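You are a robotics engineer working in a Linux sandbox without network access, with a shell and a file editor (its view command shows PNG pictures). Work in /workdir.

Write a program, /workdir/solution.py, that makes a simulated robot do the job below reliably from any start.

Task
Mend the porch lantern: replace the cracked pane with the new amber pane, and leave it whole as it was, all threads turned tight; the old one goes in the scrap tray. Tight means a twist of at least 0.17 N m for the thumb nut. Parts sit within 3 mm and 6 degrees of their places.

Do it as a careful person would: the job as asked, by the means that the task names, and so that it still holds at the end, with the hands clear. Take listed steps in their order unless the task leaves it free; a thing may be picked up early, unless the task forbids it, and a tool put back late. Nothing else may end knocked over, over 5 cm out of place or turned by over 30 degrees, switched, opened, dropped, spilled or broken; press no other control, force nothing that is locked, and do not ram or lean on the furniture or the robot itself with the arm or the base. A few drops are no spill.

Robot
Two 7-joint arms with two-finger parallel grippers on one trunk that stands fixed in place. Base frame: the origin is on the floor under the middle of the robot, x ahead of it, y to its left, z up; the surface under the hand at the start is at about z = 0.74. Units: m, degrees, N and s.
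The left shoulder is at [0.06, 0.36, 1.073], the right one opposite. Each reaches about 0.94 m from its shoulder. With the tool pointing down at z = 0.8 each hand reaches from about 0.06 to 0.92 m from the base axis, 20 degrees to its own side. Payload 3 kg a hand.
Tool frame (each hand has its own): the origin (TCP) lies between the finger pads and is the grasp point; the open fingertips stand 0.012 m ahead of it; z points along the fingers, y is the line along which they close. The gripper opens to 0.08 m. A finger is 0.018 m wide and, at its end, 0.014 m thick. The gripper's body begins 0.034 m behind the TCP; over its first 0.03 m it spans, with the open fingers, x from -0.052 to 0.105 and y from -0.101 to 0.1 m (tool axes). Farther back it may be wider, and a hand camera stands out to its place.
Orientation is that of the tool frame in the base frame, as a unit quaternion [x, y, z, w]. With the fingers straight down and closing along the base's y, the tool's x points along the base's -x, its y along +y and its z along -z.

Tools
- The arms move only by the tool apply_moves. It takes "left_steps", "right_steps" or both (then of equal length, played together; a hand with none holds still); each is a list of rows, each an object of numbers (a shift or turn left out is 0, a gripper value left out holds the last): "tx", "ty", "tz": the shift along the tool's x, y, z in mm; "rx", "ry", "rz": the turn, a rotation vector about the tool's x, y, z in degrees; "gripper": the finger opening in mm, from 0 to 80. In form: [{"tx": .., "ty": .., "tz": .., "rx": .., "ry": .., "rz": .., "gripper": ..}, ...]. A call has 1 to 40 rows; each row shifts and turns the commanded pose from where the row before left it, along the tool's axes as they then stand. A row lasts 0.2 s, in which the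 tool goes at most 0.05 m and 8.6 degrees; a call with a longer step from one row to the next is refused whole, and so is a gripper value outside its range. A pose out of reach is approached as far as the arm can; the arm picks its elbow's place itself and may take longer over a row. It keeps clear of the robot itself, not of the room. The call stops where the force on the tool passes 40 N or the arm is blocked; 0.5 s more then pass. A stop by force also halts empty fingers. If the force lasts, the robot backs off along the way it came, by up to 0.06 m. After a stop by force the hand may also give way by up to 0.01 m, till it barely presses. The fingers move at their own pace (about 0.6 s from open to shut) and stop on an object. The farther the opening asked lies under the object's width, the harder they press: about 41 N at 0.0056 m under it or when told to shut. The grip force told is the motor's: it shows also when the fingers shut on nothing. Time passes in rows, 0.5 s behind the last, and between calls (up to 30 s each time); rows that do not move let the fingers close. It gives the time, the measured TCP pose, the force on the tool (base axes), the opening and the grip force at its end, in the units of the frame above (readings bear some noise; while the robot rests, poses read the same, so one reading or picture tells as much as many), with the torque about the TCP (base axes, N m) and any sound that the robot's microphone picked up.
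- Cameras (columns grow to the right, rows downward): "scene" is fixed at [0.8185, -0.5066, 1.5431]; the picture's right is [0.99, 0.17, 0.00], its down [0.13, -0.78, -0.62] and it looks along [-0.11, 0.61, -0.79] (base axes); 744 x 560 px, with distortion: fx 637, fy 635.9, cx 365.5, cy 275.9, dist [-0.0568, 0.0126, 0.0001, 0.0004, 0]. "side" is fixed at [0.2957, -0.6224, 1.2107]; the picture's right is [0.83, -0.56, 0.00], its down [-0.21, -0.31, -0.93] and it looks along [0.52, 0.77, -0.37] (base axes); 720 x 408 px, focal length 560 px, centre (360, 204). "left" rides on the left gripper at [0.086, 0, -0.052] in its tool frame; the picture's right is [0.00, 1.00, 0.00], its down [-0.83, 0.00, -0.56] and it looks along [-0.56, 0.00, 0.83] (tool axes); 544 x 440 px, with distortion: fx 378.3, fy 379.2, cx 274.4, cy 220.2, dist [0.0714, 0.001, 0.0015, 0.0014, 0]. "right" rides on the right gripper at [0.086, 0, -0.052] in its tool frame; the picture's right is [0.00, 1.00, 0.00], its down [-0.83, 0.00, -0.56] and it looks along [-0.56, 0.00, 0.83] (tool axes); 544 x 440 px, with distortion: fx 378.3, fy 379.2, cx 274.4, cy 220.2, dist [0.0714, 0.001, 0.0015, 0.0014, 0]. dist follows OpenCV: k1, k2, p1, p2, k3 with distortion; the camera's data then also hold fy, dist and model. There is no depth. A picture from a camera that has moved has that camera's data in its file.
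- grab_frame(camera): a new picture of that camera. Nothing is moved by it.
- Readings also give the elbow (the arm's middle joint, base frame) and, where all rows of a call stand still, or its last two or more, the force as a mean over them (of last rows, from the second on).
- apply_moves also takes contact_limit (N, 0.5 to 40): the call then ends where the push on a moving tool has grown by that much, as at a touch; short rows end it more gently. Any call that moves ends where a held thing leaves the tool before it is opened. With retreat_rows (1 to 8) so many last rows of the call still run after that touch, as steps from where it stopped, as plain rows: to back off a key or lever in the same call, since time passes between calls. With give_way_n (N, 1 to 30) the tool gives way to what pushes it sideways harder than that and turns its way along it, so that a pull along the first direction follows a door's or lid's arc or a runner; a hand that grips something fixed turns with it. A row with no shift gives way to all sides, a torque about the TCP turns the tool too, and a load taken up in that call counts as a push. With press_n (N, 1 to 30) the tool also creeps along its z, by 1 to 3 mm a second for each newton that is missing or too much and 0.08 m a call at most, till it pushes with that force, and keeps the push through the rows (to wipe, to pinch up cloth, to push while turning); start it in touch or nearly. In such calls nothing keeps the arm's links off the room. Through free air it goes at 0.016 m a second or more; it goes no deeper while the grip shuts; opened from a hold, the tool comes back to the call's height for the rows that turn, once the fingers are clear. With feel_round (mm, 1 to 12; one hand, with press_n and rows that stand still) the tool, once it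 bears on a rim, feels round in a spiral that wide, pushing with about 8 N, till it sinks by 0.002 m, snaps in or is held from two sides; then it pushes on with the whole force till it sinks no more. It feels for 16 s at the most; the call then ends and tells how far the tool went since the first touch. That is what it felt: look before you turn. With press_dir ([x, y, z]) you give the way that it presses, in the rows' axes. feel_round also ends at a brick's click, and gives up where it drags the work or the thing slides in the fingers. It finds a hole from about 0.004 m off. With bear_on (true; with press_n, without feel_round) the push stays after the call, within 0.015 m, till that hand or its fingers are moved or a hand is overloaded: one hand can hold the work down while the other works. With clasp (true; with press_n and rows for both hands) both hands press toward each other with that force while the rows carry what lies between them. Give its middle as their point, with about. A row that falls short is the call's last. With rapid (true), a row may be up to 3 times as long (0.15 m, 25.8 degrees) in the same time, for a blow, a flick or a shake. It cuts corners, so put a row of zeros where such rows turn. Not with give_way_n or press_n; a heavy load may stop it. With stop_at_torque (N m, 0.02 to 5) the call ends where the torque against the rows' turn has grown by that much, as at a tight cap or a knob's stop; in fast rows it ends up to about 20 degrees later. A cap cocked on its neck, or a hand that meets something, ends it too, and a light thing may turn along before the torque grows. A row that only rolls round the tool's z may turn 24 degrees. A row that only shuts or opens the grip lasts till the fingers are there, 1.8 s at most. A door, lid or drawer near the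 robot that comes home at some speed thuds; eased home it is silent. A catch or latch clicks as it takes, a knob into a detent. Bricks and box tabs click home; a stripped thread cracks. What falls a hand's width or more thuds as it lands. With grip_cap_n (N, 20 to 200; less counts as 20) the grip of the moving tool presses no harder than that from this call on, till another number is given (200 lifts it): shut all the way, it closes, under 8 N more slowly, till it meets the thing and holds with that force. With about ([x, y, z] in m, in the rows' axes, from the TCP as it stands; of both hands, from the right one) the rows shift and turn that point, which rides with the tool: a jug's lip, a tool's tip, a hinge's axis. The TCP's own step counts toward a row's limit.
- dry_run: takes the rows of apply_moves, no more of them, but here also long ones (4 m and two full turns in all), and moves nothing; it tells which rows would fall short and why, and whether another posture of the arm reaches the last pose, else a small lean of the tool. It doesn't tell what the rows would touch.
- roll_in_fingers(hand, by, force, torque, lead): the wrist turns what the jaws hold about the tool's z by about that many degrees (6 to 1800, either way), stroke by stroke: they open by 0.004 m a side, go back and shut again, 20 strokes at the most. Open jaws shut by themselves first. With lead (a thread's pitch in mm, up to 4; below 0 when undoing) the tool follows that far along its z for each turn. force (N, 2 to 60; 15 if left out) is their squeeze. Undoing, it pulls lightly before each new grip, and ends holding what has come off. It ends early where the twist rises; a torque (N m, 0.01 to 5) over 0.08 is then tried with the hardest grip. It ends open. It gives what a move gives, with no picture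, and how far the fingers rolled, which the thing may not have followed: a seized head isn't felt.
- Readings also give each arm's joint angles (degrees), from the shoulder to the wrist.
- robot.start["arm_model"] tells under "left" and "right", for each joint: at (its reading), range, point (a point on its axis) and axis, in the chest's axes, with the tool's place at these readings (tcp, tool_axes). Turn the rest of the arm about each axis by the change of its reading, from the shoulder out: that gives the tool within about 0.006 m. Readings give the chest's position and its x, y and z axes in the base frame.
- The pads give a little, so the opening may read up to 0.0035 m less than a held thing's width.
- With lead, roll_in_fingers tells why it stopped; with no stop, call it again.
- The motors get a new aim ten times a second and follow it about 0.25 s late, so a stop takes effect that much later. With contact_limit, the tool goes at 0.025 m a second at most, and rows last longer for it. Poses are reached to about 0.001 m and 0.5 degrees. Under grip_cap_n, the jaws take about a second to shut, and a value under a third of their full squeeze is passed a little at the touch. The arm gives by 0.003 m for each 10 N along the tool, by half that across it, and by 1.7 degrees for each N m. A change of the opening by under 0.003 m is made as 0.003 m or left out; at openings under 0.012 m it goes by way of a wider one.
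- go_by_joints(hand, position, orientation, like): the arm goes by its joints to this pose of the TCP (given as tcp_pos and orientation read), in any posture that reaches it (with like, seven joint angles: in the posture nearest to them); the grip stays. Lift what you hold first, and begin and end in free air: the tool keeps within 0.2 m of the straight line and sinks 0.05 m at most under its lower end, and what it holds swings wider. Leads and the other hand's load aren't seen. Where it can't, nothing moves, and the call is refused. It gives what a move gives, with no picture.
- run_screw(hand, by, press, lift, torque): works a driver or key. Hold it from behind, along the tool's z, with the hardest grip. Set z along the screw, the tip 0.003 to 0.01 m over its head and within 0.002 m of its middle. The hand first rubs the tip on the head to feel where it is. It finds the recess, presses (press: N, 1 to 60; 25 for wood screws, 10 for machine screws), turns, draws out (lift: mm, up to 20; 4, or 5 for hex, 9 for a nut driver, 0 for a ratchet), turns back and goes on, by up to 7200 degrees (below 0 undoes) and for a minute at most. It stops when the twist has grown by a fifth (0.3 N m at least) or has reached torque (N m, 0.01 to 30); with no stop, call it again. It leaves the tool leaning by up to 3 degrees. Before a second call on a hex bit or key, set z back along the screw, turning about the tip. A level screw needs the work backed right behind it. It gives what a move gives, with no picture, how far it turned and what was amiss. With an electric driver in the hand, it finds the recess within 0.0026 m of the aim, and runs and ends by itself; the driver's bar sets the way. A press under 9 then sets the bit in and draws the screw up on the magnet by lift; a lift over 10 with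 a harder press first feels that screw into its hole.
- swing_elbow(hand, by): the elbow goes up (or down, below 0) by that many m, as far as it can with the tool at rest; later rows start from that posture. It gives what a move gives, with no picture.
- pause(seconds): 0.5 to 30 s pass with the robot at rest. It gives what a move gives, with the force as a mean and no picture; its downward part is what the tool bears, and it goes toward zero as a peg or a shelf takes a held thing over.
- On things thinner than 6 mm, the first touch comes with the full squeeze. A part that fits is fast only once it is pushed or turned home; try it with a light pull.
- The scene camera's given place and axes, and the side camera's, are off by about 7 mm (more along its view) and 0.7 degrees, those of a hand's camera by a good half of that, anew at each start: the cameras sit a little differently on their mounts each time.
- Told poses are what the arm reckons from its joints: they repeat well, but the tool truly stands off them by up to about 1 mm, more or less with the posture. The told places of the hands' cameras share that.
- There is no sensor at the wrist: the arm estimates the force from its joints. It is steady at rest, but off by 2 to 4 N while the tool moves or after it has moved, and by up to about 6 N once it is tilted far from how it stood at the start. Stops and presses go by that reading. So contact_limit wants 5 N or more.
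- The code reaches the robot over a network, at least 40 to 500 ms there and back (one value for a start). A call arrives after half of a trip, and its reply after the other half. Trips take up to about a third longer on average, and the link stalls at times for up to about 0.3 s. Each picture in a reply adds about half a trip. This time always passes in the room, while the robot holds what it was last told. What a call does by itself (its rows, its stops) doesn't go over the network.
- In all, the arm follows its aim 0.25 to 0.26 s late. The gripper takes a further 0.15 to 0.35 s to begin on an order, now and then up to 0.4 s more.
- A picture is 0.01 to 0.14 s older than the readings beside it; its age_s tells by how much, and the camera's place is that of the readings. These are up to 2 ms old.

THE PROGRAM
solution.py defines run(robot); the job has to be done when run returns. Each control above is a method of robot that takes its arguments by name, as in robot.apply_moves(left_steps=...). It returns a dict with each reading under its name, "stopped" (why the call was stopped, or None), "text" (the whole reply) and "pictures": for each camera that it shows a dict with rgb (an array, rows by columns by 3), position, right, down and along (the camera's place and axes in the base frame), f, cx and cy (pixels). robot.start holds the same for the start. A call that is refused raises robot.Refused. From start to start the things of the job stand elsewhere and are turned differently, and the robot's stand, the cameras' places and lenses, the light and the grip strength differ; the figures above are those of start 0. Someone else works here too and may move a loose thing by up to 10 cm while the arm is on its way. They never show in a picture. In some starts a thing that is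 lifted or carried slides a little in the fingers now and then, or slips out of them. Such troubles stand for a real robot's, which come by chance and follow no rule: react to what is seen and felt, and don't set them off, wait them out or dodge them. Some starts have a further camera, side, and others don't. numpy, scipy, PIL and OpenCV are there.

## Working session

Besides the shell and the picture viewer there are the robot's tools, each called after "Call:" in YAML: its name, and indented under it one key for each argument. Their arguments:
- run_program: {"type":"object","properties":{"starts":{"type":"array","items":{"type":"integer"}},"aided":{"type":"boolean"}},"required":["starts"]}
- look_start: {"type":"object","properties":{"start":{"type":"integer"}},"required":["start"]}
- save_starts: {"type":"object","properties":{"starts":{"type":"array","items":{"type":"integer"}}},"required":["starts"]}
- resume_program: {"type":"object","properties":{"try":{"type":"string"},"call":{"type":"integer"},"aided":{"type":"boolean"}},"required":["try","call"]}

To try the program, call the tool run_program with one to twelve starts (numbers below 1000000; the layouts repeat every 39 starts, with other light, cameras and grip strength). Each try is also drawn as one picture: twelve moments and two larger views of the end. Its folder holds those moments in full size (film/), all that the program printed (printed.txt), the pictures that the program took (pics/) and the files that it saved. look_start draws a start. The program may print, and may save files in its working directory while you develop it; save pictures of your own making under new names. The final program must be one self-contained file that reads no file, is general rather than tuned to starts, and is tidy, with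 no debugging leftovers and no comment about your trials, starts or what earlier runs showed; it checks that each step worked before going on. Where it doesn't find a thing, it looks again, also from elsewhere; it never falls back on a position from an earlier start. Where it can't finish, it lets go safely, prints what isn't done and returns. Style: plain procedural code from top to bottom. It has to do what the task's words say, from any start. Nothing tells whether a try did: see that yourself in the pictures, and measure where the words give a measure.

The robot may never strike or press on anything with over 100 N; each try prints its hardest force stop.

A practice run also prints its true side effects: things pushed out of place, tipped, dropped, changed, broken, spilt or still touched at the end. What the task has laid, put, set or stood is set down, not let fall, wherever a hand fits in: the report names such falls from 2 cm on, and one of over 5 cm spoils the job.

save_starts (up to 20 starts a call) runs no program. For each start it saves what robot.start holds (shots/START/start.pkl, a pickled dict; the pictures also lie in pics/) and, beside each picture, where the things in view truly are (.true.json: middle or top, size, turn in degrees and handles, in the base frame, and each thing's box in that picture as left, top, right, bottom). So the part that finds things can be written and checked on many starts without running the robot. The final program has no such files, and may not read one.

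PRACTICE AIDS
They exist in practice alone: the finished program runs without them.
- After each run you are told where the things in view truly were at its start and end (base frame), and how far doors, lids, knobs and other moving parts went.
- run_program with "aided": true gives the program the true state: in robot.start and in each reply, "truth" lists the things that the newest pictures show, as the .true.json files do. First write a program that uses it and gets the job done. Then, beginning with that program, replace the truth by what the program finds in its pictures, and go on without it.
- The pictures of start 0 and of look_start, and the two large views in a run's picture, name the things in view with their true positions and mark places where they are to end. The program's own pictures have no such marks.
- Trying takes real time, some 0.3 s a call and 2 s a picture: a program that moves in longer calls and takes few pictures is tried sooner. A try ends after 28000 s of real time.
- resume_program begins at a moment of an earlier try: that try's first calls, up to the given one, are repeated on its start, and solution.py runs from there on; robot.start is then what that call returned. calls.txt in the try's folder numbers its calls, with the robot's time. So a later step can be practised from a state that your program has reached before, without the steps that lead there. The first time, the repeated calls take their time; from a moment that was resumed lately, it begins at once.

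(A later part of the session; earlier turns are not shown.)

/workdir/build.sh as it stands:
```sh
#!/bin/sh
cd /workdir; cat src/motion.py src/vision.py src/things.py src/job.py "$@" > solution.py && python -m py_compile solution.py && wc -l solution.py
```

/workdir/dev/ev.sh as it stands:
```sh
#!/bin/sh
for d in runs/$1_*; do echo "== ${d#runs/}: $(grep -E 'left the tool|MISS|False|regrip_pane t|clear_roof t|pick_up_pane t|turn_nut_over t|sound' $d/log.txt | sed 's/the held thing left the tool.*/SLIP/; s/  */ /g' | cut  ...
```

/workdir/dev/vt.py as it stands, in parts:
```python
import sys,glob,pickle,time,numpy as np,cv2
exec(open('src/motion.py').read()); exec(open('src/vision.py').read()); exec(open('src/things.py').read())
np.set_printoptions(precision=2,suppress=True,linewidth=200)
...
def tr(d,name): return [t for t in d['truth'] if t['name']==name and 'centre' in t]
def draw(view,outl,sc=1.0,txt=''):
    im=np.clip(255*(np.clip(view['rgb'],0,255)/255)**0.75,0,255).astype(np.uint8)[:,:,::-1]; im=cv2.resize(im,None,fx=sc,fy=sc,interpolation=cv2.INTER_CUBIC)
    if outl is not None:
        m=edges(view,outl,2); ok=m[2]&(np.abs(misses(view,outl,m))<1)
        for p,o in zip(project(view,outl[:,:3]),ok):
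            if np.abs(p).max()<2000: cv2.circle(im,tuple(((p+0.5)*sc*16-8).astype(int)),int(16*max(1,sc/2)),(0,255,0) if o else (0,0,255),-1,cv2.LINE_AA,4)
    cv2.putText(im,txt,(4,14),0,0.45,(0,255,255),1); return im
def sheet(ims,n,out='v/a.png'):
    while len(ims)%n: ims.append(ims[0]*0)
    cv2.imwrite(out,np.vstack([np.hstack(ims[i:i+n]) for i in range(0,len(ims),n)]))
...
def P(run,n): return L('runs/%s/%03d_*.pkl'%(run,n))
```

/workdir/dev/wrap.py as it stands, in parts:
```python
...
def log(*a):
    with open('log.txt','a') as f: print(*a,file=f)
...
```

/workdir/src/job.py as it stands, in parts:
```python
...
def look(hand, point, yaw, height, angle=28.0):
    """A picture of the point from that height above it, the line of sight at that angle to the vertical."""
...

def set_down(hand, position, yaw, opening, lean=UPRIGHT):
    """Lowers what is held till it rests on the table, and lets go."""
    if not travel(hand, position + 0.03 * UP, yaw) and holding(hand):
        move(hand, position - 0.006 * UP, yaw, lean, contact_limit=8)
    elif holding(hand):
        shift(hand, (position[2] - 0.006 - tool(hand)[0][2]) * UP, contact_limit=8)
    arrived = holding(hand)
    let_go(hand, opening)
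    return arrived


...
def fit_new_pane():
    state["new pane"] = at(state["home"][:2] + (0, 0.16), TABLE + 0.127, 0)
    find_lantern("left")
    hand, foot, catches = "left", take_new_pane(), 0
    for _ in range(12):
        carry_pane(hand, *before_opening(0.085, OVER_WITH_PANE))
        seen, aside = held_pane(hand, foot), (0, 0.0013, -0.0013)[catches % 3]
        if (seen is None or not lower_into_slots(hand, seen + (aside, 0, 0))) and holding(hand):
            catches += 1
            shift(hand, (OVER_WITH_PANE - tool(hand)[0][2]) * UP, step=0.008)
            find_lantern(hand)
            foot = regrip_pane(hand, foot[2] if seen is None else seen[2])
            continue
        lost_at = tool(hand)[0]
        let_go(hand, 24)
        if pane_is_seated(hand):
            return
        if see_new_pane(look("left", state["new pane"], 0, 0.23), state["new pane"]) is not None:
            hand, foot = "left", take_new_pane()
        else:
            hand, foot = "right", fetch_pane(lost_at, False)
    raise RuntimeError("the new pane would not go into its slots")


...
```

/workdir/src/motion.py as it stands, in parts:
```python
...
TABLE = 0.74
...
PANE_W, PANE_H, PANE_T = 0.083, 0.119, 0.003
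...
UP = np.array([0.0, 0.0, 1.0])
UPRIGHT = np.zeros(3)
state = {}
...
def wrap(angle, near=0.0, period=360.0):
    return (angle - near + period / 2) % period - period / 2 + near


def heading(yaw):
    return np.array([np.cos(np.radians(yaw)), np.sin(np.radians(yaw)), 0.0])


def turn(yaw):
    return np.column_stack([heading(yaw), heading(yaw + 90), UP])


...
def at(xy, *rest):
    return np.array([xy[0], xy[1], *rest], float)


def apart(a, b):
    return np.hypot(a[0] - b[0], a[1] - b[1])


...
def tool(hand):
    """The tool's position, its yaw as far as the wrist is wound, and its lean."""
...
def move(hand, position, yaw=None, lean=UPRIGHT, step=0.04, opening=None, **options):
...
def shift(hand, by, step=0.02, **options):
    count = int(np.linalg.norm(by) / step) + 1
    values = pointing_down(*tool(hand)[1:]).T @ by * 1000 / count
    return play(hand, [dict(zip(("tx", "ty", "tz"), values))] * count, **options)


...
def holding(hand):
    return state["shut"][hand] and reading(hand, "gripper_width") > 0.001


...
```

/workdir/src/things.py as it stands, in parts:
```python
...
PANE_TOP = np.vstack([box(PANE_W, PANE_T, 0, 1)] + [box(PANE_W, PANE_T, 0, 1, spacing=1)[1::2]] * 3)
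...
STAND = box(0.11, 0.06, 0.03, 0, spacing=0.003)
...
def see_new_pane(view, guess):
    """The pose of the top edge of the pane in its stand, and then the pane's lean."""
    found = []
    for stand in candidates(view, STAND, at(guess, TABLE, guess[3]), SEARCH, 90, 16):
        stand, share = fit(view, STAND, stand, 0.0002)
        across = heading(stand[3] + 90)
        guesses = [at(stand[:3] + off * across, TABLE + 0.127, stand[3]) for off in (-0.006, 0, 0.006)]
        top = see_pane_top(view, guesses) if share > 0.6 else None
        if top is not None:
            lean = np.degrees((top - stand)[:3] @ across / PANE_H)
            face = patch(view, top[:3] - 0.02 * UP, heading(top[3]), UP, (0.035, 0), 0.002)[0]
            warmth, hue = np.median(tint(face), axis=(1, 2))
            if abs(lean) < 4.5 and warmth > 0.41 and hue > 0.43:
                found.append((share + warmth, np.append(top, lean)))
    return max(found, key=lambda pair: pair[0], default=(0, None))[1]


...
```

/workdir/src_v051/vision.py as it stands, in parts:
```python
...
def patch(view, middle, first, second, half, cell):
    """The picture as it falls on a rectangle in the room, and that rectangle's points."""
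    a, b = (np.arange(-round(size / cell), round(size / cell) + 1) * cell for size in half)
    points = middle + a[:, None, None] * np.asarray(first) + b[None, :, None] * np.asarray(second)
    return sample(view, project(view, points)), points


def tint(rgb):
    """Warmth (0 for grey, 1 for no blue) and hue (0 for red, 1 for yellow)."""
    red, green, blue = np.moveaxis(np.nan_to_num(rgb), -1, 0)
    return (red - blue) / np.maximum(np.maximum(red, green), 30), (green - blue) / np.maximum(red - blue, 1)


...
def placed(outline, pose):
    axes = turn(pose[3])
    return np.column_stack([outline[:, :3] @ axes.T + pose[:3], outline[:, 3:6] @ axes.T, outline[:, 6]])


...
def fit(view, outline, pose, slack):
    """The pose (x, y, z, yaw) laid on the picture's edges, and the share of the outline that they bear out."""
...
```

Call:
run_program:
  starts: [49,50,51,52,53,54,55,56,57,58]
  aided: true

```text
start 49: the program ran to its end; ended at 1293 s after 694 calls; force stops 0; side effects: none; picture: runs/056_start49/film.png
truly, at the start (base frame, m): amber pane middle [0.828, 0.26, 0.807], turned 1.0 degrees; amber pane middle [0.778, 0.049, 0.817], turned 0.0 degrees; amber pane middle [0.778, 0.141, 0.817], turned -180.0 degrees; lantern roof middle [0.778, 0.095, 0.905], turned -90.0 degrees; thumb nut middle [0.732, 0.141, 0.889], turned -90.0 degrees; thumb nut middle [0.824, 0.049, 0.889], turned -90.0 degrees; cracked pane middle [0.732, 0.095, 0.817], turned -90.0 degrees; scrap tray top [0.808, -0.14, 0.744], turned -90.0 degrees; scrap tray middle [0.808, -0.14, 0.752], turned -90.0 degrees; lantern frame middle [0.778, 0.095, 0.815], turned -90.0 degrees
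truly, at the end (base frame, m): amber pane middle [0.733, 0.094, 0.817], turned 91.0 degrees; amber pane middle [0.778, 0.141, 0.817], turned -179.0 degrees; lantern roof middle [0.778, 0.095, 0.905], turned -89.0 degrees; thumb nut middle [0.732, 0.14, 0.889], turned 135.0 degrees; thumb nut middle [0.825, 0.049, 0.889], turned 59.0 degrees; cracked pane middle [0.825, -0.141, 0.745], turned 90.0 degrees; scrap tray top [0.808, -0.14, 0.744], turned -90.0 degrees; star knob middle [0.67, 0.595, 0.752], turned 90.0 degrees
The lantern is mended.
clock 1292.8 pics 111 cpu 123

start 50: the program ran to its end; ended at 847 s after 401 calls; force stops 0; side effects: lantern frame was pushed out of place; picture: runs/056_start50/film.png
truly, at the start (base frame, m): amber pane middle [0.801, 0.171, 0.807], turned -28.0 degrees; amber pane middle [0.678, -0.001, 0.817], turned 0.0 degrees; amber pane middle [0.724, 0.045, 0.817], turned 90.0 degrees; amber pane middle [0.678, 0.091, 0.817], turned -180.0 degrees; lantern roof middle [0.678, 0.045, 0.905], turned -90.0 degrees; thumb nut middle [0.632, 0.091, 0.889], turned -90.0 degrees; thumb nut middle [0.724, -0.001, 0.889], turned -90.0 degrees; cracked pane middle [0.632, 0.045, 0.817], turned -90.0 degrees; scrap tray top [0.708, -0.19, 0.744], turned -90.0 degrees; scrap tray middle [0.708, -0.19, 0.752], turned -90.0 degrees; aluminum fence middle [0.698, 0.417, 0.766], turned 0.0 degrees; pine blank middle [0.698, 0.333, 0.749], turned 0.0 degrees; stop peg middle [0.658, 0.468, 0.767], turned -90.0 degrees; lantern frame middle [0.678, 0.045, 0.815], turned -90.0 degrees; peg holder middle [0.698, 0.44, 0.75], turned -90.0 degrees; star knob middle [0.57, 0.545, 0.752], turned 90.0 degrees
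truly, at the end (base frame, m): amber pane middle [0.593, 0.006, 0.741], turned -57.0 degrees; amber pane middle [0.445, 0.071, 0.817], turned -180.0 degrees; amber pane middle [0.399, 0.024, 0.817], turned -89.0 degrees; amber pane middle [0.445, -0.022, 0.817], turned 1.0 degrees; lantern roof middle [0.363, -0.159, 0.767], turned 91.0 degrees; thumb nut middle [0.434, 0.265, 0.747], turned -180.0 degrees; thumb nut middle [0.375, 0.219, 0.747], turned 179.0 degrees; cracked pane middle [0.725, -0.19, 0.745], turned 90.0 degrees; scrap tray top [0.708, -0.19, 0.744], turned -90.0 degrees; star knob middle [0.57, 0.545, 0.752], turned 90.0 degrees
Stopped, as the new pane could not be taken from its stand. Not done: fit new pane, put roof on, put nuts on, put lantern back
clock 847.0 pics 90 cpu 150

start 51: the program ran to its end; ended at 1811 s after 946 calls; force stops 0; side effects: none; picture: runs/056_start51/film.png
truly, at the start (base frame, m): amber pane middle [0.712, 0.105, 0.807], turned -2.0 degrees; amber pane middle [0.728, -0.101, 0.817], turned 0.0 degrees; amber pane middle [0.728, -0.009, 0.817], turned -180.0 degrees; lantern roof middle [0.728, -0.055, 0.905], turned -90.0 degrees; thumb nut middle [0.682, -0.009, 0.889], turned -90.0 degrees; thumb nut middle [0.774, -0.101, 0.889], turned -90.0 degrees; cracked pane middle [0.682, -0.055, 0.817], turned -90.0 degrees; scrap tray top [0.758, -0.29, 0.744], turned -90.0 degrees; pane stand middle [0.712, 0.108, 0.755], turned -2.0 degrees; aluminum fence middle [0.748, 0.317, 0.766], turned 0.0 degrees; pine blank middle [0.748, 0.233, 0.749], turned 0.0 degrees; stop peg middle [0.708, 0.368, 0.767], turned -90.0 degrees; peg holder middle [0.748, 0.34, 0.75], turned -90.0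 degrees; stop peg middle [0.788, 0.368, 0.767], turned -90.0 degrees; star knob middle [0.62, 0.445, 0.752], turned 90.0 degrees; lantern frame middle [0.728, -0.055, 0.815], turned -90.0 degrees
truly, at the end (base frame, m): amber pane middle [0.681, -0.053, 0.817], turned 90.0 degrees; amber pane middle [0.728, -0.1, 0.817], turned 0.0 degrees; lantern roof middle [0.728, -0.054, 0.905], turned -90.0 degrees; thumb nut middle [0.681, -0.007, 0.889], turned -164.0 degrees; thumb nut middle [0.774, -0.099, 0.889], turned 51.0 degrees; cracked pane middle [0.775, -0.293, 0.745], turned 90.0 degrees; scrap tray top [0.758, -0.29, 0.744], turned -90.0 degrees; star knob middle [0.62, 0.445, 0.752], turned 90.0 degrees
The lantern is mended.
clock 1811.3 pics 149 cpu 140

start 52: the program ran to its end; ended at 1222 s after 682 calls; force stops 0; side effects: none; picture: runs/056_start52/film.png
truly, at the start (base frame, m): amber pane middle [0.677, 0.178, 0.807], turned -28.0 degrees; amber pane middle [0.728, -0.001, 0.817], turned 0.0 degrees; amber pane middle [0.774, 0.045, 0.817], turned 90.0 degrees; amber pane middle [0.728, 0.091, 0.817], turned -180.0 degrees; lantern roof middle [0.728, 0.045, 0.905], turned -90.0 degrees; thumb nut middle [0.682, 0.091, 0.889], turned -90.0 degrees; thumb nut middle [0.774, -0.001, 0.889], turned -90.0 degrees; cracked pane middle [0.682, 0.045, 0.817], turned -90.0 degrees; scrap tray top [0.758, -0.19, 0.744], turned -90.0 degrees; pane stand middle [0.678, 0.181, 0.755], turned -28.0 degrees; pine blank middle [0.748, 0.333, 0.749], turned 0.0 degrees; aluminum fence middle [0.748, 0.417, 0.766], turned 0.0 degrees; stop peg middle [0.708, 0.468, 0.767], turned -90.0 degrees; lantern frame middle [0.728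, 0.045, 0.815], turned -90.0 degrees; scrap tray middle [0.758, -0.19, 0.752], turned -90.0 degrees; peg holder middle [0.748, 0.44, 0.75], turned -90.0 degrees
truly, at the end (base frame, m): amber pane middle [0.681, 0.045, 0.817], turned 90.0 degrees; amber pane middle [0.774, 0.044, 0.817], turned 90.0 degrees; amber pane middle [0.728, 0.09, 0.817], turned 180.0 degrees; lantern roof middle [0.728, 0.044, 0.905], turned -90.0 degrees; thumb nut middle [0.682, 0.09, 0.889], turned 82.0 degrees; thumb nut middle [0.774, -0.002, 0.889], turned 59.0 degrees; cracked pane middle [0.775, -0.193, 0.745], turned 90.0 degrees; scrap tray top [0.758, -0.19, 0.744], turned -90.0 degrees
The lantern is mended.
clock 1221.7 pics 112 cpu 121

start 53: the program ran to its end; ended at 1600 s after 775 calls; force stops 0; side effects: none; picture: runs/056_start53/film.png
truly, at the start (base frame, m): amber pane middle [0.754, 0.197, 0.807], turned 10.0 degrees; amber pane middle [0.678, -0.001, 0.817], turned 0.0 degrees; amber pane middle [0.678, 0.091, 0.817], turned -180.0 degrees; lantern roof middle [0.678, 0.045, 0.905], turned -90.0 degrees; thumb nut middle [0.632, 0.091, 0.889], turned -90.0 degrees; thumb nut middle [0.724, -0.001, 0.889], turned -90.0 degrees; cracked pane middle [0.632, 0.045, 0.817], turned -90.0 degrees; scrap tray top [0.708, -0.19, 0.744], turned -90.0 degrees; aluminum fence middle [0.698, 0.417, 0.766], turned 0.0 degrees; pine blank middle [0.698, 0.333, 0.749], turned 0.0 degrees; stop peg middle [0.658, 0.468, 0.767], turned -90.0 degrees; peg holder middle [0.698, 0.44, 0.75], turned -90.0 degrees; stop peg middle [0.738, 0.468, 0.767], turned -90.0 degrees; scrap tray middle [0.708, -0.19, 0.752], turned -90.0 degrees;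 pane stand middle [0.754, 0.2, 0.755], turned 10.0 degrees; star knob middle [0.57, 0.545, 0.752], turned 90.0 degrees
truly, at the end (base frame, m): amber pane middle [0.633, 0.045, 0.817], turned 90.0 degrees; amber pane middle [0.678, -0.001, 0.817], turned 0.0 degrees; amber pane middle [0.678, 0.091, 0.817], turned 180.0 degrees; lantern roof middle [0.679, 0.045, 0.905], turned -90.0 degrees; thumb nut middle [0.632, 0.091, 0.889], turned 98.0 degrees; thumb nut middle [0.724, -0.001, 0.889], turned 45.0 degrees; cracked pane middle [0.726, -0.191, 0.745], turned 90.0 degrees; scrap tray top [0.709, -0.19, 0.744], turned -90.0 degrees; star knob middle [0.57, 0.545, 0.752], turned 90.0 degrees
The lantern is mended.
clock 1600.3 pics 126 cpu 140

start 54: the program ran to its end; ended at 1296 s after 692 calls; force stops 0; side effects: none; picture: runs/056_start54/film.png
truly, at the start (base frame, m): amber pane middle [0.677, 0.212, 0.807], turned -2.0 degrees; amber pane middle [0.678, -0.001, 0.817], turned 0.0 degrees; amber pane middle [0.678, 0.091, 0.817], turned -180.0 degrees; lantern roof middle [0.678, 0.045, 0.905], turned -90.0 degrees; thumb nut middle [0.632, 0.091, 0.889], turned -90.0 degrees; thumb nut middle [0.724, -0.001, 0.889], turned -90.0 degrees; cracked pane middle [0.632, 0.045, 0.817], turned -90.0 degrees; scrap tray top [0.708, -0.19, 0.744], turned -90.0 degrees; pane stand middle [0.678, 0.215, 0.755], turned -2.0 degrees; pine blank middle [0.698, 0.333, 0.749], turned 0.0 degrees; aluminum fence middle [0.698, 0.417, 0.766], turned 0.0 degrees; stop peg middle [0.658, 0.468, 0.767], turned -90.0 degrees; peg holder middle [0.698, 0.44, 0.75], turned -90.0 degrees; lantern frame middle [0.678, 0.045, 0.815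], turned -90.0 degrees; stop peg middle [0.738, 0.468, 0.767], turned -90.0 degrees; scrap tray middle [0.708, -0.19, 0.752], turned -90.0 degrees
truly, at the end (base frame, m): amber pane middle [0.633, 0.043, 0.817], turned 90.0 degrees; amber pane middle [0.678, 0.09, 0.817], turned -180.0 degrees; lantern roof middle [0.679, 0.044, 0.905], turned -90.0 degrees; thumb nut middle [0.633, 0.089, 0.889], turned 110.0 degrees; thumb nut middle [0.725, -0.002, 0.889], turned 64.0 degrees; cracked pane middle [0.725, -0.19, 0.745], turned 90.0 degrees; scrap tray top [0.708, -0.19, 0.744], turned -90.0 degrees
The lantern is mended.
clock 1296.4 pics 110 cpu 122

start 55: the program ran to its end; ended at 1373 s after 715 calls; force stops 0; side effects: none; picture: runs/056_start55/film.png
truly, at the start (base frame, m): amber pane middle [0.594, 0.219, 0.807], turned 4.0 degrees; amber pane middle [0.678, -0.001, 0.817], turned 0.0 degrees; amber pane middle [0.724, 0.045, 0.817], turned 90.0 degrees; amber pane middle [0.678, 0.091, 0.817], turned -180.0 degrees; lantern roof middle [0.678, 0.045, 0.905], turned -90.0 degrees; thumb nut middle [0.632, 0.091, 0.889], turned -90.0 degrees; thumb nut middle [0.724, -0.001, 0.889], turned -90.0 degrees; cracked pane middle [0.632, 0.045, 0.817], turned -90.0 degrees; scrap tray top [0.708, -0.19, 0.744], turned -90.0 degrees; scrap tray middle [0.708, -0.19, 0.752], turned -90.0 degrees; lantern frame middle [0.678, 0.045, 0.815], turned -90.0 degrees; pane stand middle [0.593, 0.222, 0.755], turned 4.0 degrees; pine blank middle [0.698, 0.333, 0.749], turned 0.0 degrees; aluminum fence middle [0.698, 0.417, 0.766], turned 0.0 degrees
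truly, at the end (base frame, m): amber pane middle [0.632, 0.045, 0.817], turned 90.0 degrees; amber pane middle [0.678, -0.001, 0.817], turned 0.0 degrees; amber pane middle [0.724, 0.045, 0.817], turned 90.0 degrees; lantern roof middle [0.678, 0.045, 0.905], turned -90.0 degrees; thumb nut middle [0.632, 0.091, 0.889], turned 87.0 degrees; thumb nut middle [0.724, -0.001, 0.889], turned 50.0 degrees; cracked pane middle [0.725, -0.189, 0.745], turned 90.0 degrees; scrap tray top [0.708, -0.19, 0.744], turned -90.0 degrees; star knob middle [0.57, 0.545, 0.752], turned 90.0 degrees; stop peg middle [0.658, 0.468, 0.767], turned -90.0 degrees
The lantern is mended.
clock 1372.9 pics 114 cpu 127

start 56: the program ran to its end; ended at 1387 s after 749 calls; force stops 1, the hardest at 40 N; side effects: none; picture: runs/056_start56/film.png
truly, at the start (base frame, m): amber pane middle [0.793, 0.333, 0.807], turned -4.0 degrees; amber pane middle [0.678, 0.099, 0.817], turned 0.0 degrees; amber pane middle [0.678, 0.191, 0.817], turned -180.0 degrees; lantern roof middle [0.678, 0.145, 0.905], turned -90.0 degrees; thumb nut middle [0.632, 0.191, 0.889], turned -90.0 degrees; thumb nut middle [0.724, 0.099, 0.889], turned -90.0 degrees; cracked pane middle [0.632, 0.145, 0.817], turned -90.0 degrees; scrap tray top [0.708, -0.09, 0.744], turned -90.0 degrees; scrap tray middle [0.708, -0.09, 0.752], turned -90.0 degrees; pine blank middle [0.698, 0.433, 0.749], turned 0.0 degrees; aluminum fence middle [0.698, 0.517, 0.766], turned 0.0 degrees; lantern frame middle [0.678, 0.145, 0.815], turned -90.0 degrees; pane stand middle [0.793, 0.336, 0.755], turned -4.0 degrees; stop peg middle [0.658, 0.568, 0.767], turned -90.0 degrees; peg holder middle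 [0.698, 0.54, 0.75], turned -90.0 degrees; stop peg middle [0.738, 0.568, 0.767], turned -90.0 degrees
truly, at the end (base frame, m): amber pane middle [0.632, 0.145, 0.817], turned 91.0 degrees; amber pane middle [0.679, 0.1, 0.817], turned 1.0 degrees; lantern roof middle [0.679, 0.146, 0.905], turned -89.0 degrees; thumb nut middle [0.632, 0.191, 0.889], turned 76.0 degrees; thumb nut middle [0.725, 0.101, 0.889], turned 99.0 degrees; cracked pane middle [0.725, -0.091, 0.745], turned 90.0 degrees; scrap tray top [0.708, -0.09, 0.744], turned -90.0 degrees; star knob middle [0.57, 0.645, 0.752], turned 90.0 degrees; stop peg middle [0.658, 0.568, 0.767], turned -90.0 degrees; aluminum fence middle [0.698, 0.517, 0.766], turned 0.0 degrees
The lantern is mended.
clock 1387.2 pics 135 cpu 153

start 57: the program ran to its end; ended at 1315 s after 694 calls; force stops 0; side effects: none; picture: runs/056_start57/film.png
truly, at the start (base frame, m): amber pane middle [0.775, 0.282, 0.807], turned -29.0 degrees; amber pane middle [0.678, 0.049, 0.817], turned 0.0 degrees; amber pane middle [0.678, 0.141, 0.817], turned -180.0 degrees; lantern roof middle [0.678, 0.095, 0.905], turned -90.0 degrees; thumb nut middle [0.632, 0.141, 0.889], turned -90.0 degrees; thumb nut middle [0.724, 0.049, 0.889], turned -90.0 degrees; cracked pane middle [0.632, 0.095, 0.817], turned -90.0 degrees; scrap tray top [0.708, -0.14, 0.744], turned -90.0 degrees; scrap tray middle [0.708, -0.14, 0.752], turned -90.0 degrees; lantern leaflet middle [0.924, -0.072, 0.873], turned -92.0 degrees; pine blank middle [0.698, 0.383, 0.749], turned 0.0 degrees; aluminum fence middle [0.698, 0.467, 0.766], turned 0.0 degrees
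truly, at the end (base frame, m): amber pane middle [0.631, 0.095, 0.817], turned 89.0 degrees; amber pane middle [0.677, 0.049, 0.817], turned -1.0 degrees; amber pane middle [0.678, 0.142, 0.817], turned 179.0 degrees; lantern roof middle [0.678, 0.095, 0.905], turned -90.0 degrees; thumb nut middle [0.632, 0.142, 0.889], turned 118.0 degrees; thumb nut middle [0.723, 0.049, 0.889], turned 55.0 degrees; cracked pane middle [0.725, -0.142, 0.745], turned 90.0 degrees; scrap tray top [0.708, -0.14, 0.744], turned -90.0 degrees; star knob middle [0.57, 0.595, 0.752], turned 90.0 degrees; stop peg middle [0.658, 0.518, 0.767], turned -90.0 degrees
The lantern is mended.
clock 1314.7 pics 111 cpu 126

start 58: the program ran to its end; ended at 1560 s after 699 calls; force stops 0; side effects: none; picture: runs/056_start58/film.png
truly, at the start (base frame, m): amber pane middle [0.695, 0.287, 0.807], turned -14.0 degrees; amber pane middle [0.678, 0.099, 0.817], turned 0.0 degrees; amber pane middle [0.678, 0.191, 0.817], turned -180.0 degrees; lantern roof middle [0.678, 0.145, 0.905], turned -90.0 degrees; thumb nut middle [0.632, 0.191, 0.889], turned -90.0 degrees; thumb nut middle [0.724, 0.099, 0.889], turned -90.0 degrees; cracked pane middle [0.632, 0.145, 0.817], turned -90.0 degrees; scrap tray top [0.708, -0.09, 0.744], turned -90.0 degrees; lantern frame middle [0.678, 0.145, 0.815], turned -90.0 degrees; pane stand middle [0.696, 0.29, 0.755], turned -14.0 degrees; pine blank middle [0.698, 0.433, 0.749], turned 0.0 degrees; scrap tray middle [0.708, -0.09, 0.752], turned -90.0 degrees; aluminum fence middle [0.698, 0.517, 0.766], turned 0.0 degrees
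truly, at the end (base frame, m): amber pane middle [0.633, 0.144, 0.817], turned 90.0 degrees; amber pane middle [0.679, 0.19, 0.817], turned -180.0 degrees; lantern roof middle [0.679, 0.144, 0.905], turned -90.0 degrees; thumb nut middle [0.633, 0.19, 0.889], turned 105.0 degrees; thumb nut middle [0.725, 0.098, 0.889], turned -12.0 degrees; cracked pane middle [0.725, -0.093, 0.745], turned 90.0 degrees; scrap tray top [0.708, -0.09, 0.744], turned -90.0 degrees; star knob middle [0.57, 0.645, 0.752], turned 90.0 degrees; stop peg middle [0.658, 0.568, 0.767], turned -90.0 degrees; aluminum fence middle [0.698, 0.517, 0.766], turned 0.0 degrees
The lantern is mended.
clock 1560.1 pics 115 cpu 130
```

```bash
cd /workdir && sh dev/ev.sh 056; grep -v -E 'see_pane_top|straighten' runs/056_start50/log.txt | awk '/fit_new_pane/{p=1} p' | cut -c1-140; echo; grep -B8 -A14 'passed its limit' runs/056_start56/log.txt | grep -v see_pane_top | cut -c1-150
```

```text
== 056_start49: 
== 056_start50:  ! t730 l [0.5764 0.0262 1.0311] y-89 w0.0 SLIP; pane_is_seated #71 False; grasp MISS t758 [0.7864 0.1827 0.9178] w0.0299; grasp MISS t769 [0.7828 0.1890 0.9176] w0.0299; grasp MISS t781 [0.7777 0.1921 0.9160] w0.0299; grasp MISS t792 [0.7793 0.1908 0.9172] w0.0299; grasp MISS t840 [0.7752 0.1945 0.9183] w0.0299;
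== 056_start51:  ! t389 l [0.5395 -0.0952 0.9599] y56 w0.0 SLIP; set_down #38 False; > clear_roof t392; ! t881 r [0.4148 -0.2351 0.9033] y67 w0.0 SLIP; ! t984 l [0.5518 0.1803 0.8386] y-59 w0.0 SLIP; start_nut #89 False; > clear_roof t984; > turn_nut_over t1385 True; centre_nut #123 False;
== 056_start52: 
== 056_start53:  ! t726 l [0.5761 0.0330 1.0293] y-88 w0.0 SLIP; pane_is_seated #64 False; > fetch_pane t746 [0.5761 0.0330 1.0293] False; > pick_up_pane t771 [0.5761 0.0330 1.0293] False; > find_loose_pane t780 [0.5761 0.0330 1.0293] False;
== 056_start54: 
== 056_start55: 
== 056_start56:  ! t366 l [0.4934 0.0571 0.9261] y64 w0.0 SLIP; > clear_roof t366; ! t1092 l [0.4301 0.3094 0.8725] y-46 w0.0 SLIP; start_nut #109 False; > clear_roof t1092;
== 056_start57: 
== 056_start58: 
> fit_new_pane t694
 see_frame #66 [0.4446 0.0245 0.8780 180.9] q0.75 T:frame d[-0.4, -0.5] z0.815 y91 t0
 > take_new_pane t701
  see_new_pane #67 [0.7982 0.1685 0.8670 -27.6 -2.8] T:pane d[-2.8, -2.5] z0.807 y-28 t3
  see_new_pane #68 [0.7989 0.1678 0.8670 -27.5 -2.8] T:pane d[-2.1, -3.2] z0.807 y-28 t3
  see_new_pane #69 [0.7995 0.1687 0.8670 -27.6 -2.8] T:pane d[-1.5, -2.3] z0.807 y-28 t3
  grasp ok t725 [0.8000 0.1700 0.8430] w0.0025
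 take_new_pane #69 [-0.0002 -0.0002 0.0950]
 ! t730 l [0.5764 0.0262 1.0311] y-89 w0.0 the held thing left the tool; the commanded pose is 
 held_pane #69 None
  see_frame #70 [0.4447 0.0245 0.8780 180.7] q0.75 T:frame d[-0.3, -0.5] z0.815 y91 t0
  see_cracks #71 None
 pane_is_seated #71 False
 see_new_pane #72 [0.7753 0.1885 0.8670 -27.5 0.7622] T:pane d[182.3, 182.5] z0.741 y-57 t90
 > take_new_pane t748
  see_new_pane #73 [0.7859 0.1830 0.8670 -27.6 0.7361] T:pane d[192.9, 177.0] z0.741 y-57 t90
  see_new_pane #74 None
  grasp MISS t758 [0.7864 0.1827 0.9178] w0.0299
  see_new_pane #75 [0.7824 0.1869 0.8670 -27.5 1.7725] T:pane d[189.4, 180.9] z0.741 y-57 t90
  see_new_pane #76 None
  grasp MISS t769 [0.7828 0.1890 0.9176] w0.0299
  see_new_pane #77 [0.7764 0.1905 0.8670 -27.5 1.8821] T:pane d[183.4, 184.5] z0.741 y-57 t90
  see_new_pane #78 None
  grasp MISS t781 [0.7777 0.1921 0.9160] w0.0299
  see_new_pane #79 [0.7792 0.1889 0.8670 -27.5 1.9008] T:pane d[186.2, 182.9] z0.741 y-57 t90
  see_new_pane #80 None
  grasp MISS t792 [0.7793 0.1908 0.9172] w0.0299
  see_new_pane #81 None
  see_new_pane #82 None
  see_new_pane #83 [0.7911 0.1803 0.8670 -27.3 0.3307] T:pane d[198.1, 174.3] z0.741 y-57 t90
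  see_new_pane #84 None
  see_new_pane #85 None
  see_new_pane #86 None
  see_new_pane #87 None
  see_new_pane #88 [0.7954 0.1817 0.8670 -27.6 2.7] T:pane d[202.4, 175.7] z0.741 y-57 t90
  see_new_pane #89 [0.7741 0.1926 0.8670 -27.6 2.3] T:pane d[181.1, 186.6] z0.741 y-57 t90
  see_new_pane #90 None
  grasp MISS t840 [0.7752 0.1945 0.9183] w0.0299
> withdraw t840

  see_roof #46 [0.4457 0.1018 0.8779 -179.2] q0.90 T:roof d[0.7, -0.2] z0.905 y91 t0
  see_nuts_on #47 ([0.4976 0.0544 0.8910],[0.3990 0.1480 0.8910])
  see_nuts_on #48 ([0.3987 0.1474 0.8910],[0.4914 0.0540 0.8910])
  free_place #49 [0.4333 0.3100]
  see_nuts_on #50 ([0.4963 0.0531 0.8910])
  grasp ok t393 [0.4963 0.0535 0.9016] w0.023
  > lift_nut_off t393 [0.4923 0.0564 0.9015]
   see_stud #51 [0.4901 0.0537 0.8910]
   ! t422 l [0.4336 0.3101 0.7543] y-0 w0.0216 the force on the tool passed its limit at 40 N (the 
  set_down #51 True
  see_roof #52 [0.4441 0.1006 0.8780 -180.1] q0.93 T:roof d[0.1, -0.4] z0.905 y90 t0
  see_nuts_on #53 ([0.3980 0.1480 0.8910])
  see_nuts_on #54 ([0.3978 0.1470 0.8910])
 see_roof #55 [0.4440 0.1010 0.8780 -180.0] q0.93 T:roof d[-0.0, -0.0] z0.905 y90 t0
 free_place #56 [0.5053 0.2980]
 > unscrew t443 1
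  straighten l 2.2s [ 30 -53 -17 159 -14  74  23] [ 10 -51   0 159   0  72  10] [-1.  1.  0.] 
  see_nut #57 [0.3981 0.1463 0.8960 38.8] q0.69 T:nut d[1.1, 0.3] z0.889 y90 t0
  grasp ok t459 [0.3979 0.1459 0.9011] w0.023
  spin 60 of 60 Tz -0.030 > 0.050 Fz 9.4
  > lantern_turn t464
   see_roof #58 [0.4443 0.1006 0.8780 -180.0] q0.93 T:roof d[0.3, -0.4] z0.905 y90 t0
  lantern_turn #58 0.01589
```

```bash
cd /workdir && python - <<'E'
exec(open('dev/vt.py').read())
ims=[]
for n in (67,72,73,77):
    v,d,h=P('056_start50',n); g=d['state']['new pane']; r=see_new_pane(v,g)
    ims.append(draw(v,placed(PANE_TOP,r[:4]),1.2,str(n)))
sheet(ims,2)
E
```

```text
(no output)
```

View /workdir/v/a.png

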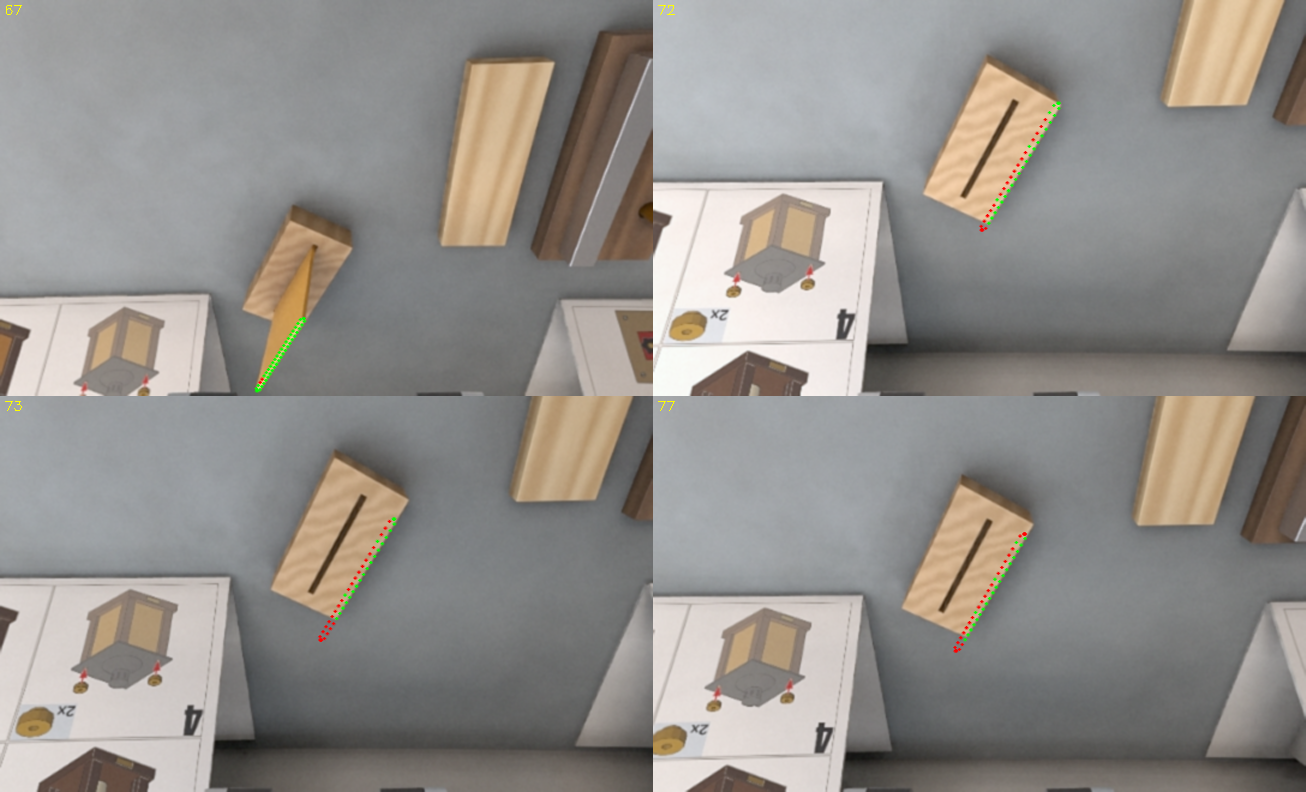

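```bash
cd /workdir && cat > dev/np_stat.py <<'E'
exec(open('dev/vt.py').read())
import re,pickle
out=[]
for lg in sorted(glob.glob('runs/0[45]*/log.txt')):
    run=lg.rsplit('/',1)[0]
    for l in open(lg):
        m=re.search(r'see_new_pane #(\d+) \[(.*?)\]',l)
        if not m: continue
        try: v,d,h=P(run[5:],int(m[1]))
        except Exception: continue
        top=np.array([float(x) for x in m[2].split()])[:4]
        S=tr(d,'pane stand'); T=[t for t in tr(d,'amber pane') if apart(t['centre'],top)<0.012]
        if not S: continue
        st=at(S[0]['centre'],TABLE,S[0]['yaw']); st,sh=fit(v,STAND,st,0.0002)
        top,share=fit(v,PANE_TOP,top,0.0002)
        face = patch(v, top[:3] - 0.02 * UP, heading(top[3]), UP, (0.035, 0), 0.002)[0]
        w,hue=np.median(tint(face), axis=(1, 2))
        out.append((run[5:],int(m[1]),bool(T),share,(top-st)[:3]@heading(st[3])*1000,wrap(top[3]-st[3],0,180),w,hue))
A=np.array([o[3:] for o in out if o[2]]); print(len(A),'true: share along dyaw warmth hue'); print(np.percentile(A,[0,2,10,50,90,100],axis=0))
for o in out:
    if not o[2]: print(o[0],o[1],np.array(o[3:]))
E
python dev/np_stat.py
```

```text
117 true: share along dyaw warmth hue
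[[ 0.67 -0.33 -0.23  0.48  0.47]
 [ 0.78 -0.28 -0.18  0.49  0.48]
 [ 0.82 -0.05 -0.1   0.52  0.49]
 [ 0.98  0.2   0.04  0.6   0.53]
 [ 1.    0.4   0.27  0.71  0.55]
 [ 1.    0.58  0.56  0.79  0.57]]
040_start25 58 [  0.53 151.01 -30.84   0.22   0.41]
040_start25 59 [  0.54 200.5  -33.08   0.49   0.41]
040_start28 58 [ 0.43 25.61 24.65  0.03  0.46]
040_start29 58 [ 0.47 38.05 -5.69  0.01  0.05]
040_start29 59 [ 0.52 48.46 -5.53  0.51  0.42]
056_start50 72 [  0.56 -29.83  -0.04   0.41   0.5 ]
056_start50 73 [  0.46 -17.96  -0.06   0.42   0.51]
056_start50 75 [  0.46 -23.    -0.05   0.42   0.5 ]
056_start50 77 [  0.42 -29.77  -0.03   0.42   0.5 ]
056_start50 79 [  0.46 -26.81  -0.09   0.42   0.5 ]
056_start50 83 [  0.5  -11.89   0.06   0.41   0.49]
056_start50 88 [ 0.48 -8.68 -0.08  0.42  0.5 ]
056_start50 89 [  0.56 -32.65  -0.08   0.42   0.5 ]
```

```bash
cd /workdir && cat > dev/sub.py <<'E'
def sub(f,a,b):
    f='/workdir/src/'+f; s=open(f).read(); assert s.count(a)==1,(f,a,s.count(a)); open(f,'w').write(s.replace(a,b))
E
python - <<'E'
exec(open('dev/sub.py').read())
sub('things.py','''            lean = np.degrees((top - stand)[:3] @ across / PANE_H)
''','''            along, aside, _ = (top - stand)[:3] @ turn(stand[3])
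            lean = np.degrees(aside / PANE_H)
''')
sub('things.py','if abs(lean) < 4.5 and warmth > 0.41 and hue > 0.43:','if abs(along) < 0.005 and abs(lean) < 4.5 and warmth > 0.435 and hue > 0.43:')
sub('job.py','''        if see_new_pane(look("left", state["new pane"], 0, 0.23), state["new pane"]) is not None:
''','''        stand = state["new pane"]
        if apart(lost_at, stand) < 0.05 and see_new_pane(look("left", stand, 0, 0.23), stand) is not None:
''')
sub('job.py','''        move(hand, position - 0.006 * UP, yaw, lean, contact_limit=8)
    elif holding(hand):
        shift(hand, (position[2] - 0.006 - tool(hand)[0][2]) * UP, contact_limit=8)''','''        move(hand, position - 0.006 * UP, yaw, step=0.003, contact_limit=8)
    elif holding(hand):
        shift(hand, (position[2] - 0.006 - tool(hand)[0][2]) * UP, step=0.003, contact_limit=8)''')
sub('job.py','def set_down(hand, position, yaw, opening, lean=UPRIGHT):','def set_down(hand, position, yaw, opening):')
E
grep -n 'set_down(' src/job.py; python dev/res.py 056_start50 65 "fit_new_pane()"; grep -n -B3 '> fit_new_pane' runs/056_start50/log.txt | cut -c1-100
```

```text
64:def set_down(hand, position, yaw, opening):
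305:    arrived = holding(hand) and set_down(hand, at(place, TABLE + 0.015), yaw, 40)
520:            set_down(hand, at(place, TABLE + KNOB), outward, 64)
1602 solution.py
call ['330', '694.1'] clock 694.0
97- > lay_in_tray t667 right [0.7064 -0.1907 0.7399 -0.1858] 0.101
98-  ! t674 r [0.7487 -0.1911 0.8417] y90 w0.0025 the force on the tool changed by as much as was as
99- lies_in_tray #65 True
100:> fit_new_pane t694
```

Call:
resume_program:
  try: "056_start50"
  call: 330
  aided: true

```text
start 50: the program ran to its end; ended at 774 s after 47 calls; force stops 0; side effects: lantern frame was pushed out of place; picture: runs/057_start50/film.png
truly, at the start (base frame, m): amber pane middle [0.801, 0.171, 0.807], turned -28.0 degrees; amber pane middle [0.678, -0.001, 0.817], turned 0.0 degrees; amber pane middle [0.724, 0.045, 0.817], turned 90.0 degrees; amber pane middle [0.678, 0.091, 0.817], turned -180.0 degrees; lantern roof middle [0.678, 0.045, 0.905], turned -90.0 degrees; thumb nut middle [0.632, 0.091, 0.889], turned -90.0 degrees; thumb nut middle [0.724, -0.001, 0.889], turned -90.0 degrees; cracked pane middle [0.632, 0.045, 0.817], turned -90.0 degrees; scrap tray top [0.708, -0.19, 0.744], turned -90.0 degrees; scrap tray middle [0.708, -0.19, 0.752], turned -90.0 degrees; aluminum fence middle [0.698, 0.417, 0.766], turned 0.0 degrees; pine blank middle [0.698, 0.333, 0.749], turned 0.0 degrees; stop peg middle [0.658, 0.468, 0.767], turned -90.0 degrees; lantern frame middle [0.678, 0.045, 0.815], turned -90.0 degrees; peg holder middle [0.698, 0.44, 0.75], turned -90.0 degrees; star knob middle [0.57, 0.545, 0.752], turned 90.0 degrees
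truly, at the end (base frame, m): amber pane middle [0.491, 0.026, 0.817], turned -89.0 degrees; amber pane middle [0.445, 0.071, 0.817], turned -179.0 degrees; amber pane middle [0.399, 0.024, 0.817], turned -89.0 degrees; amber pane middle [0.446, -0.021, 0.817], turned 1.0 degrees; lantern roof middle [0.363, -0.159, 0.767], turned 91.0 degrees; thumb nut middle [0.434, 0.265, 0.747], turned -180.0 degrees; thumb nut middle [0.375, 0.219, 0.747], turned 179.0 degrees; cracked pane middle [0.725, -0.19, 0.745], turned 90.0 degrees; scrap tray top [0.708, -0.19, 0.744], turned -90.0 degrees; lantern frame middle [0.445, 0.025, 0.815], turned 91.0 degrees; scrap tray middle [0.708, -0.19, 0.752], turned -90.0 degrees; pane stand middle [0.802, 0.174, 0.755], turned -27.0 degrees; pine blank middle [0.698, 0.333, 0.749], turned 0.0 degrees; lantern leaflet middle [0.938, -0.124, 0.873], turned -89.0 degrees
ok
clock 774.1 pics 9 cpu 10
```

```bash
cd /workdir && python - <<'E'
exec(open('dev/vt.py').read())
print([(n,see_new_pane(P('056_start50',n)[0],P('056_start50',n)[1]['state']['new pane']) is not None) for n in (67,68,69,72,73,75,77,79,83,88,89)])
E
rm -rf runs/00* runs/01* runs/02*; ./build.sh dev/wrap.py
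```

```text
[(67, True), (68, True), (69, True), (72, False), (73, False), (75, False), (77, False), (79, False), (83, False), (88, False), (89, False)]
1588 solution.py
```

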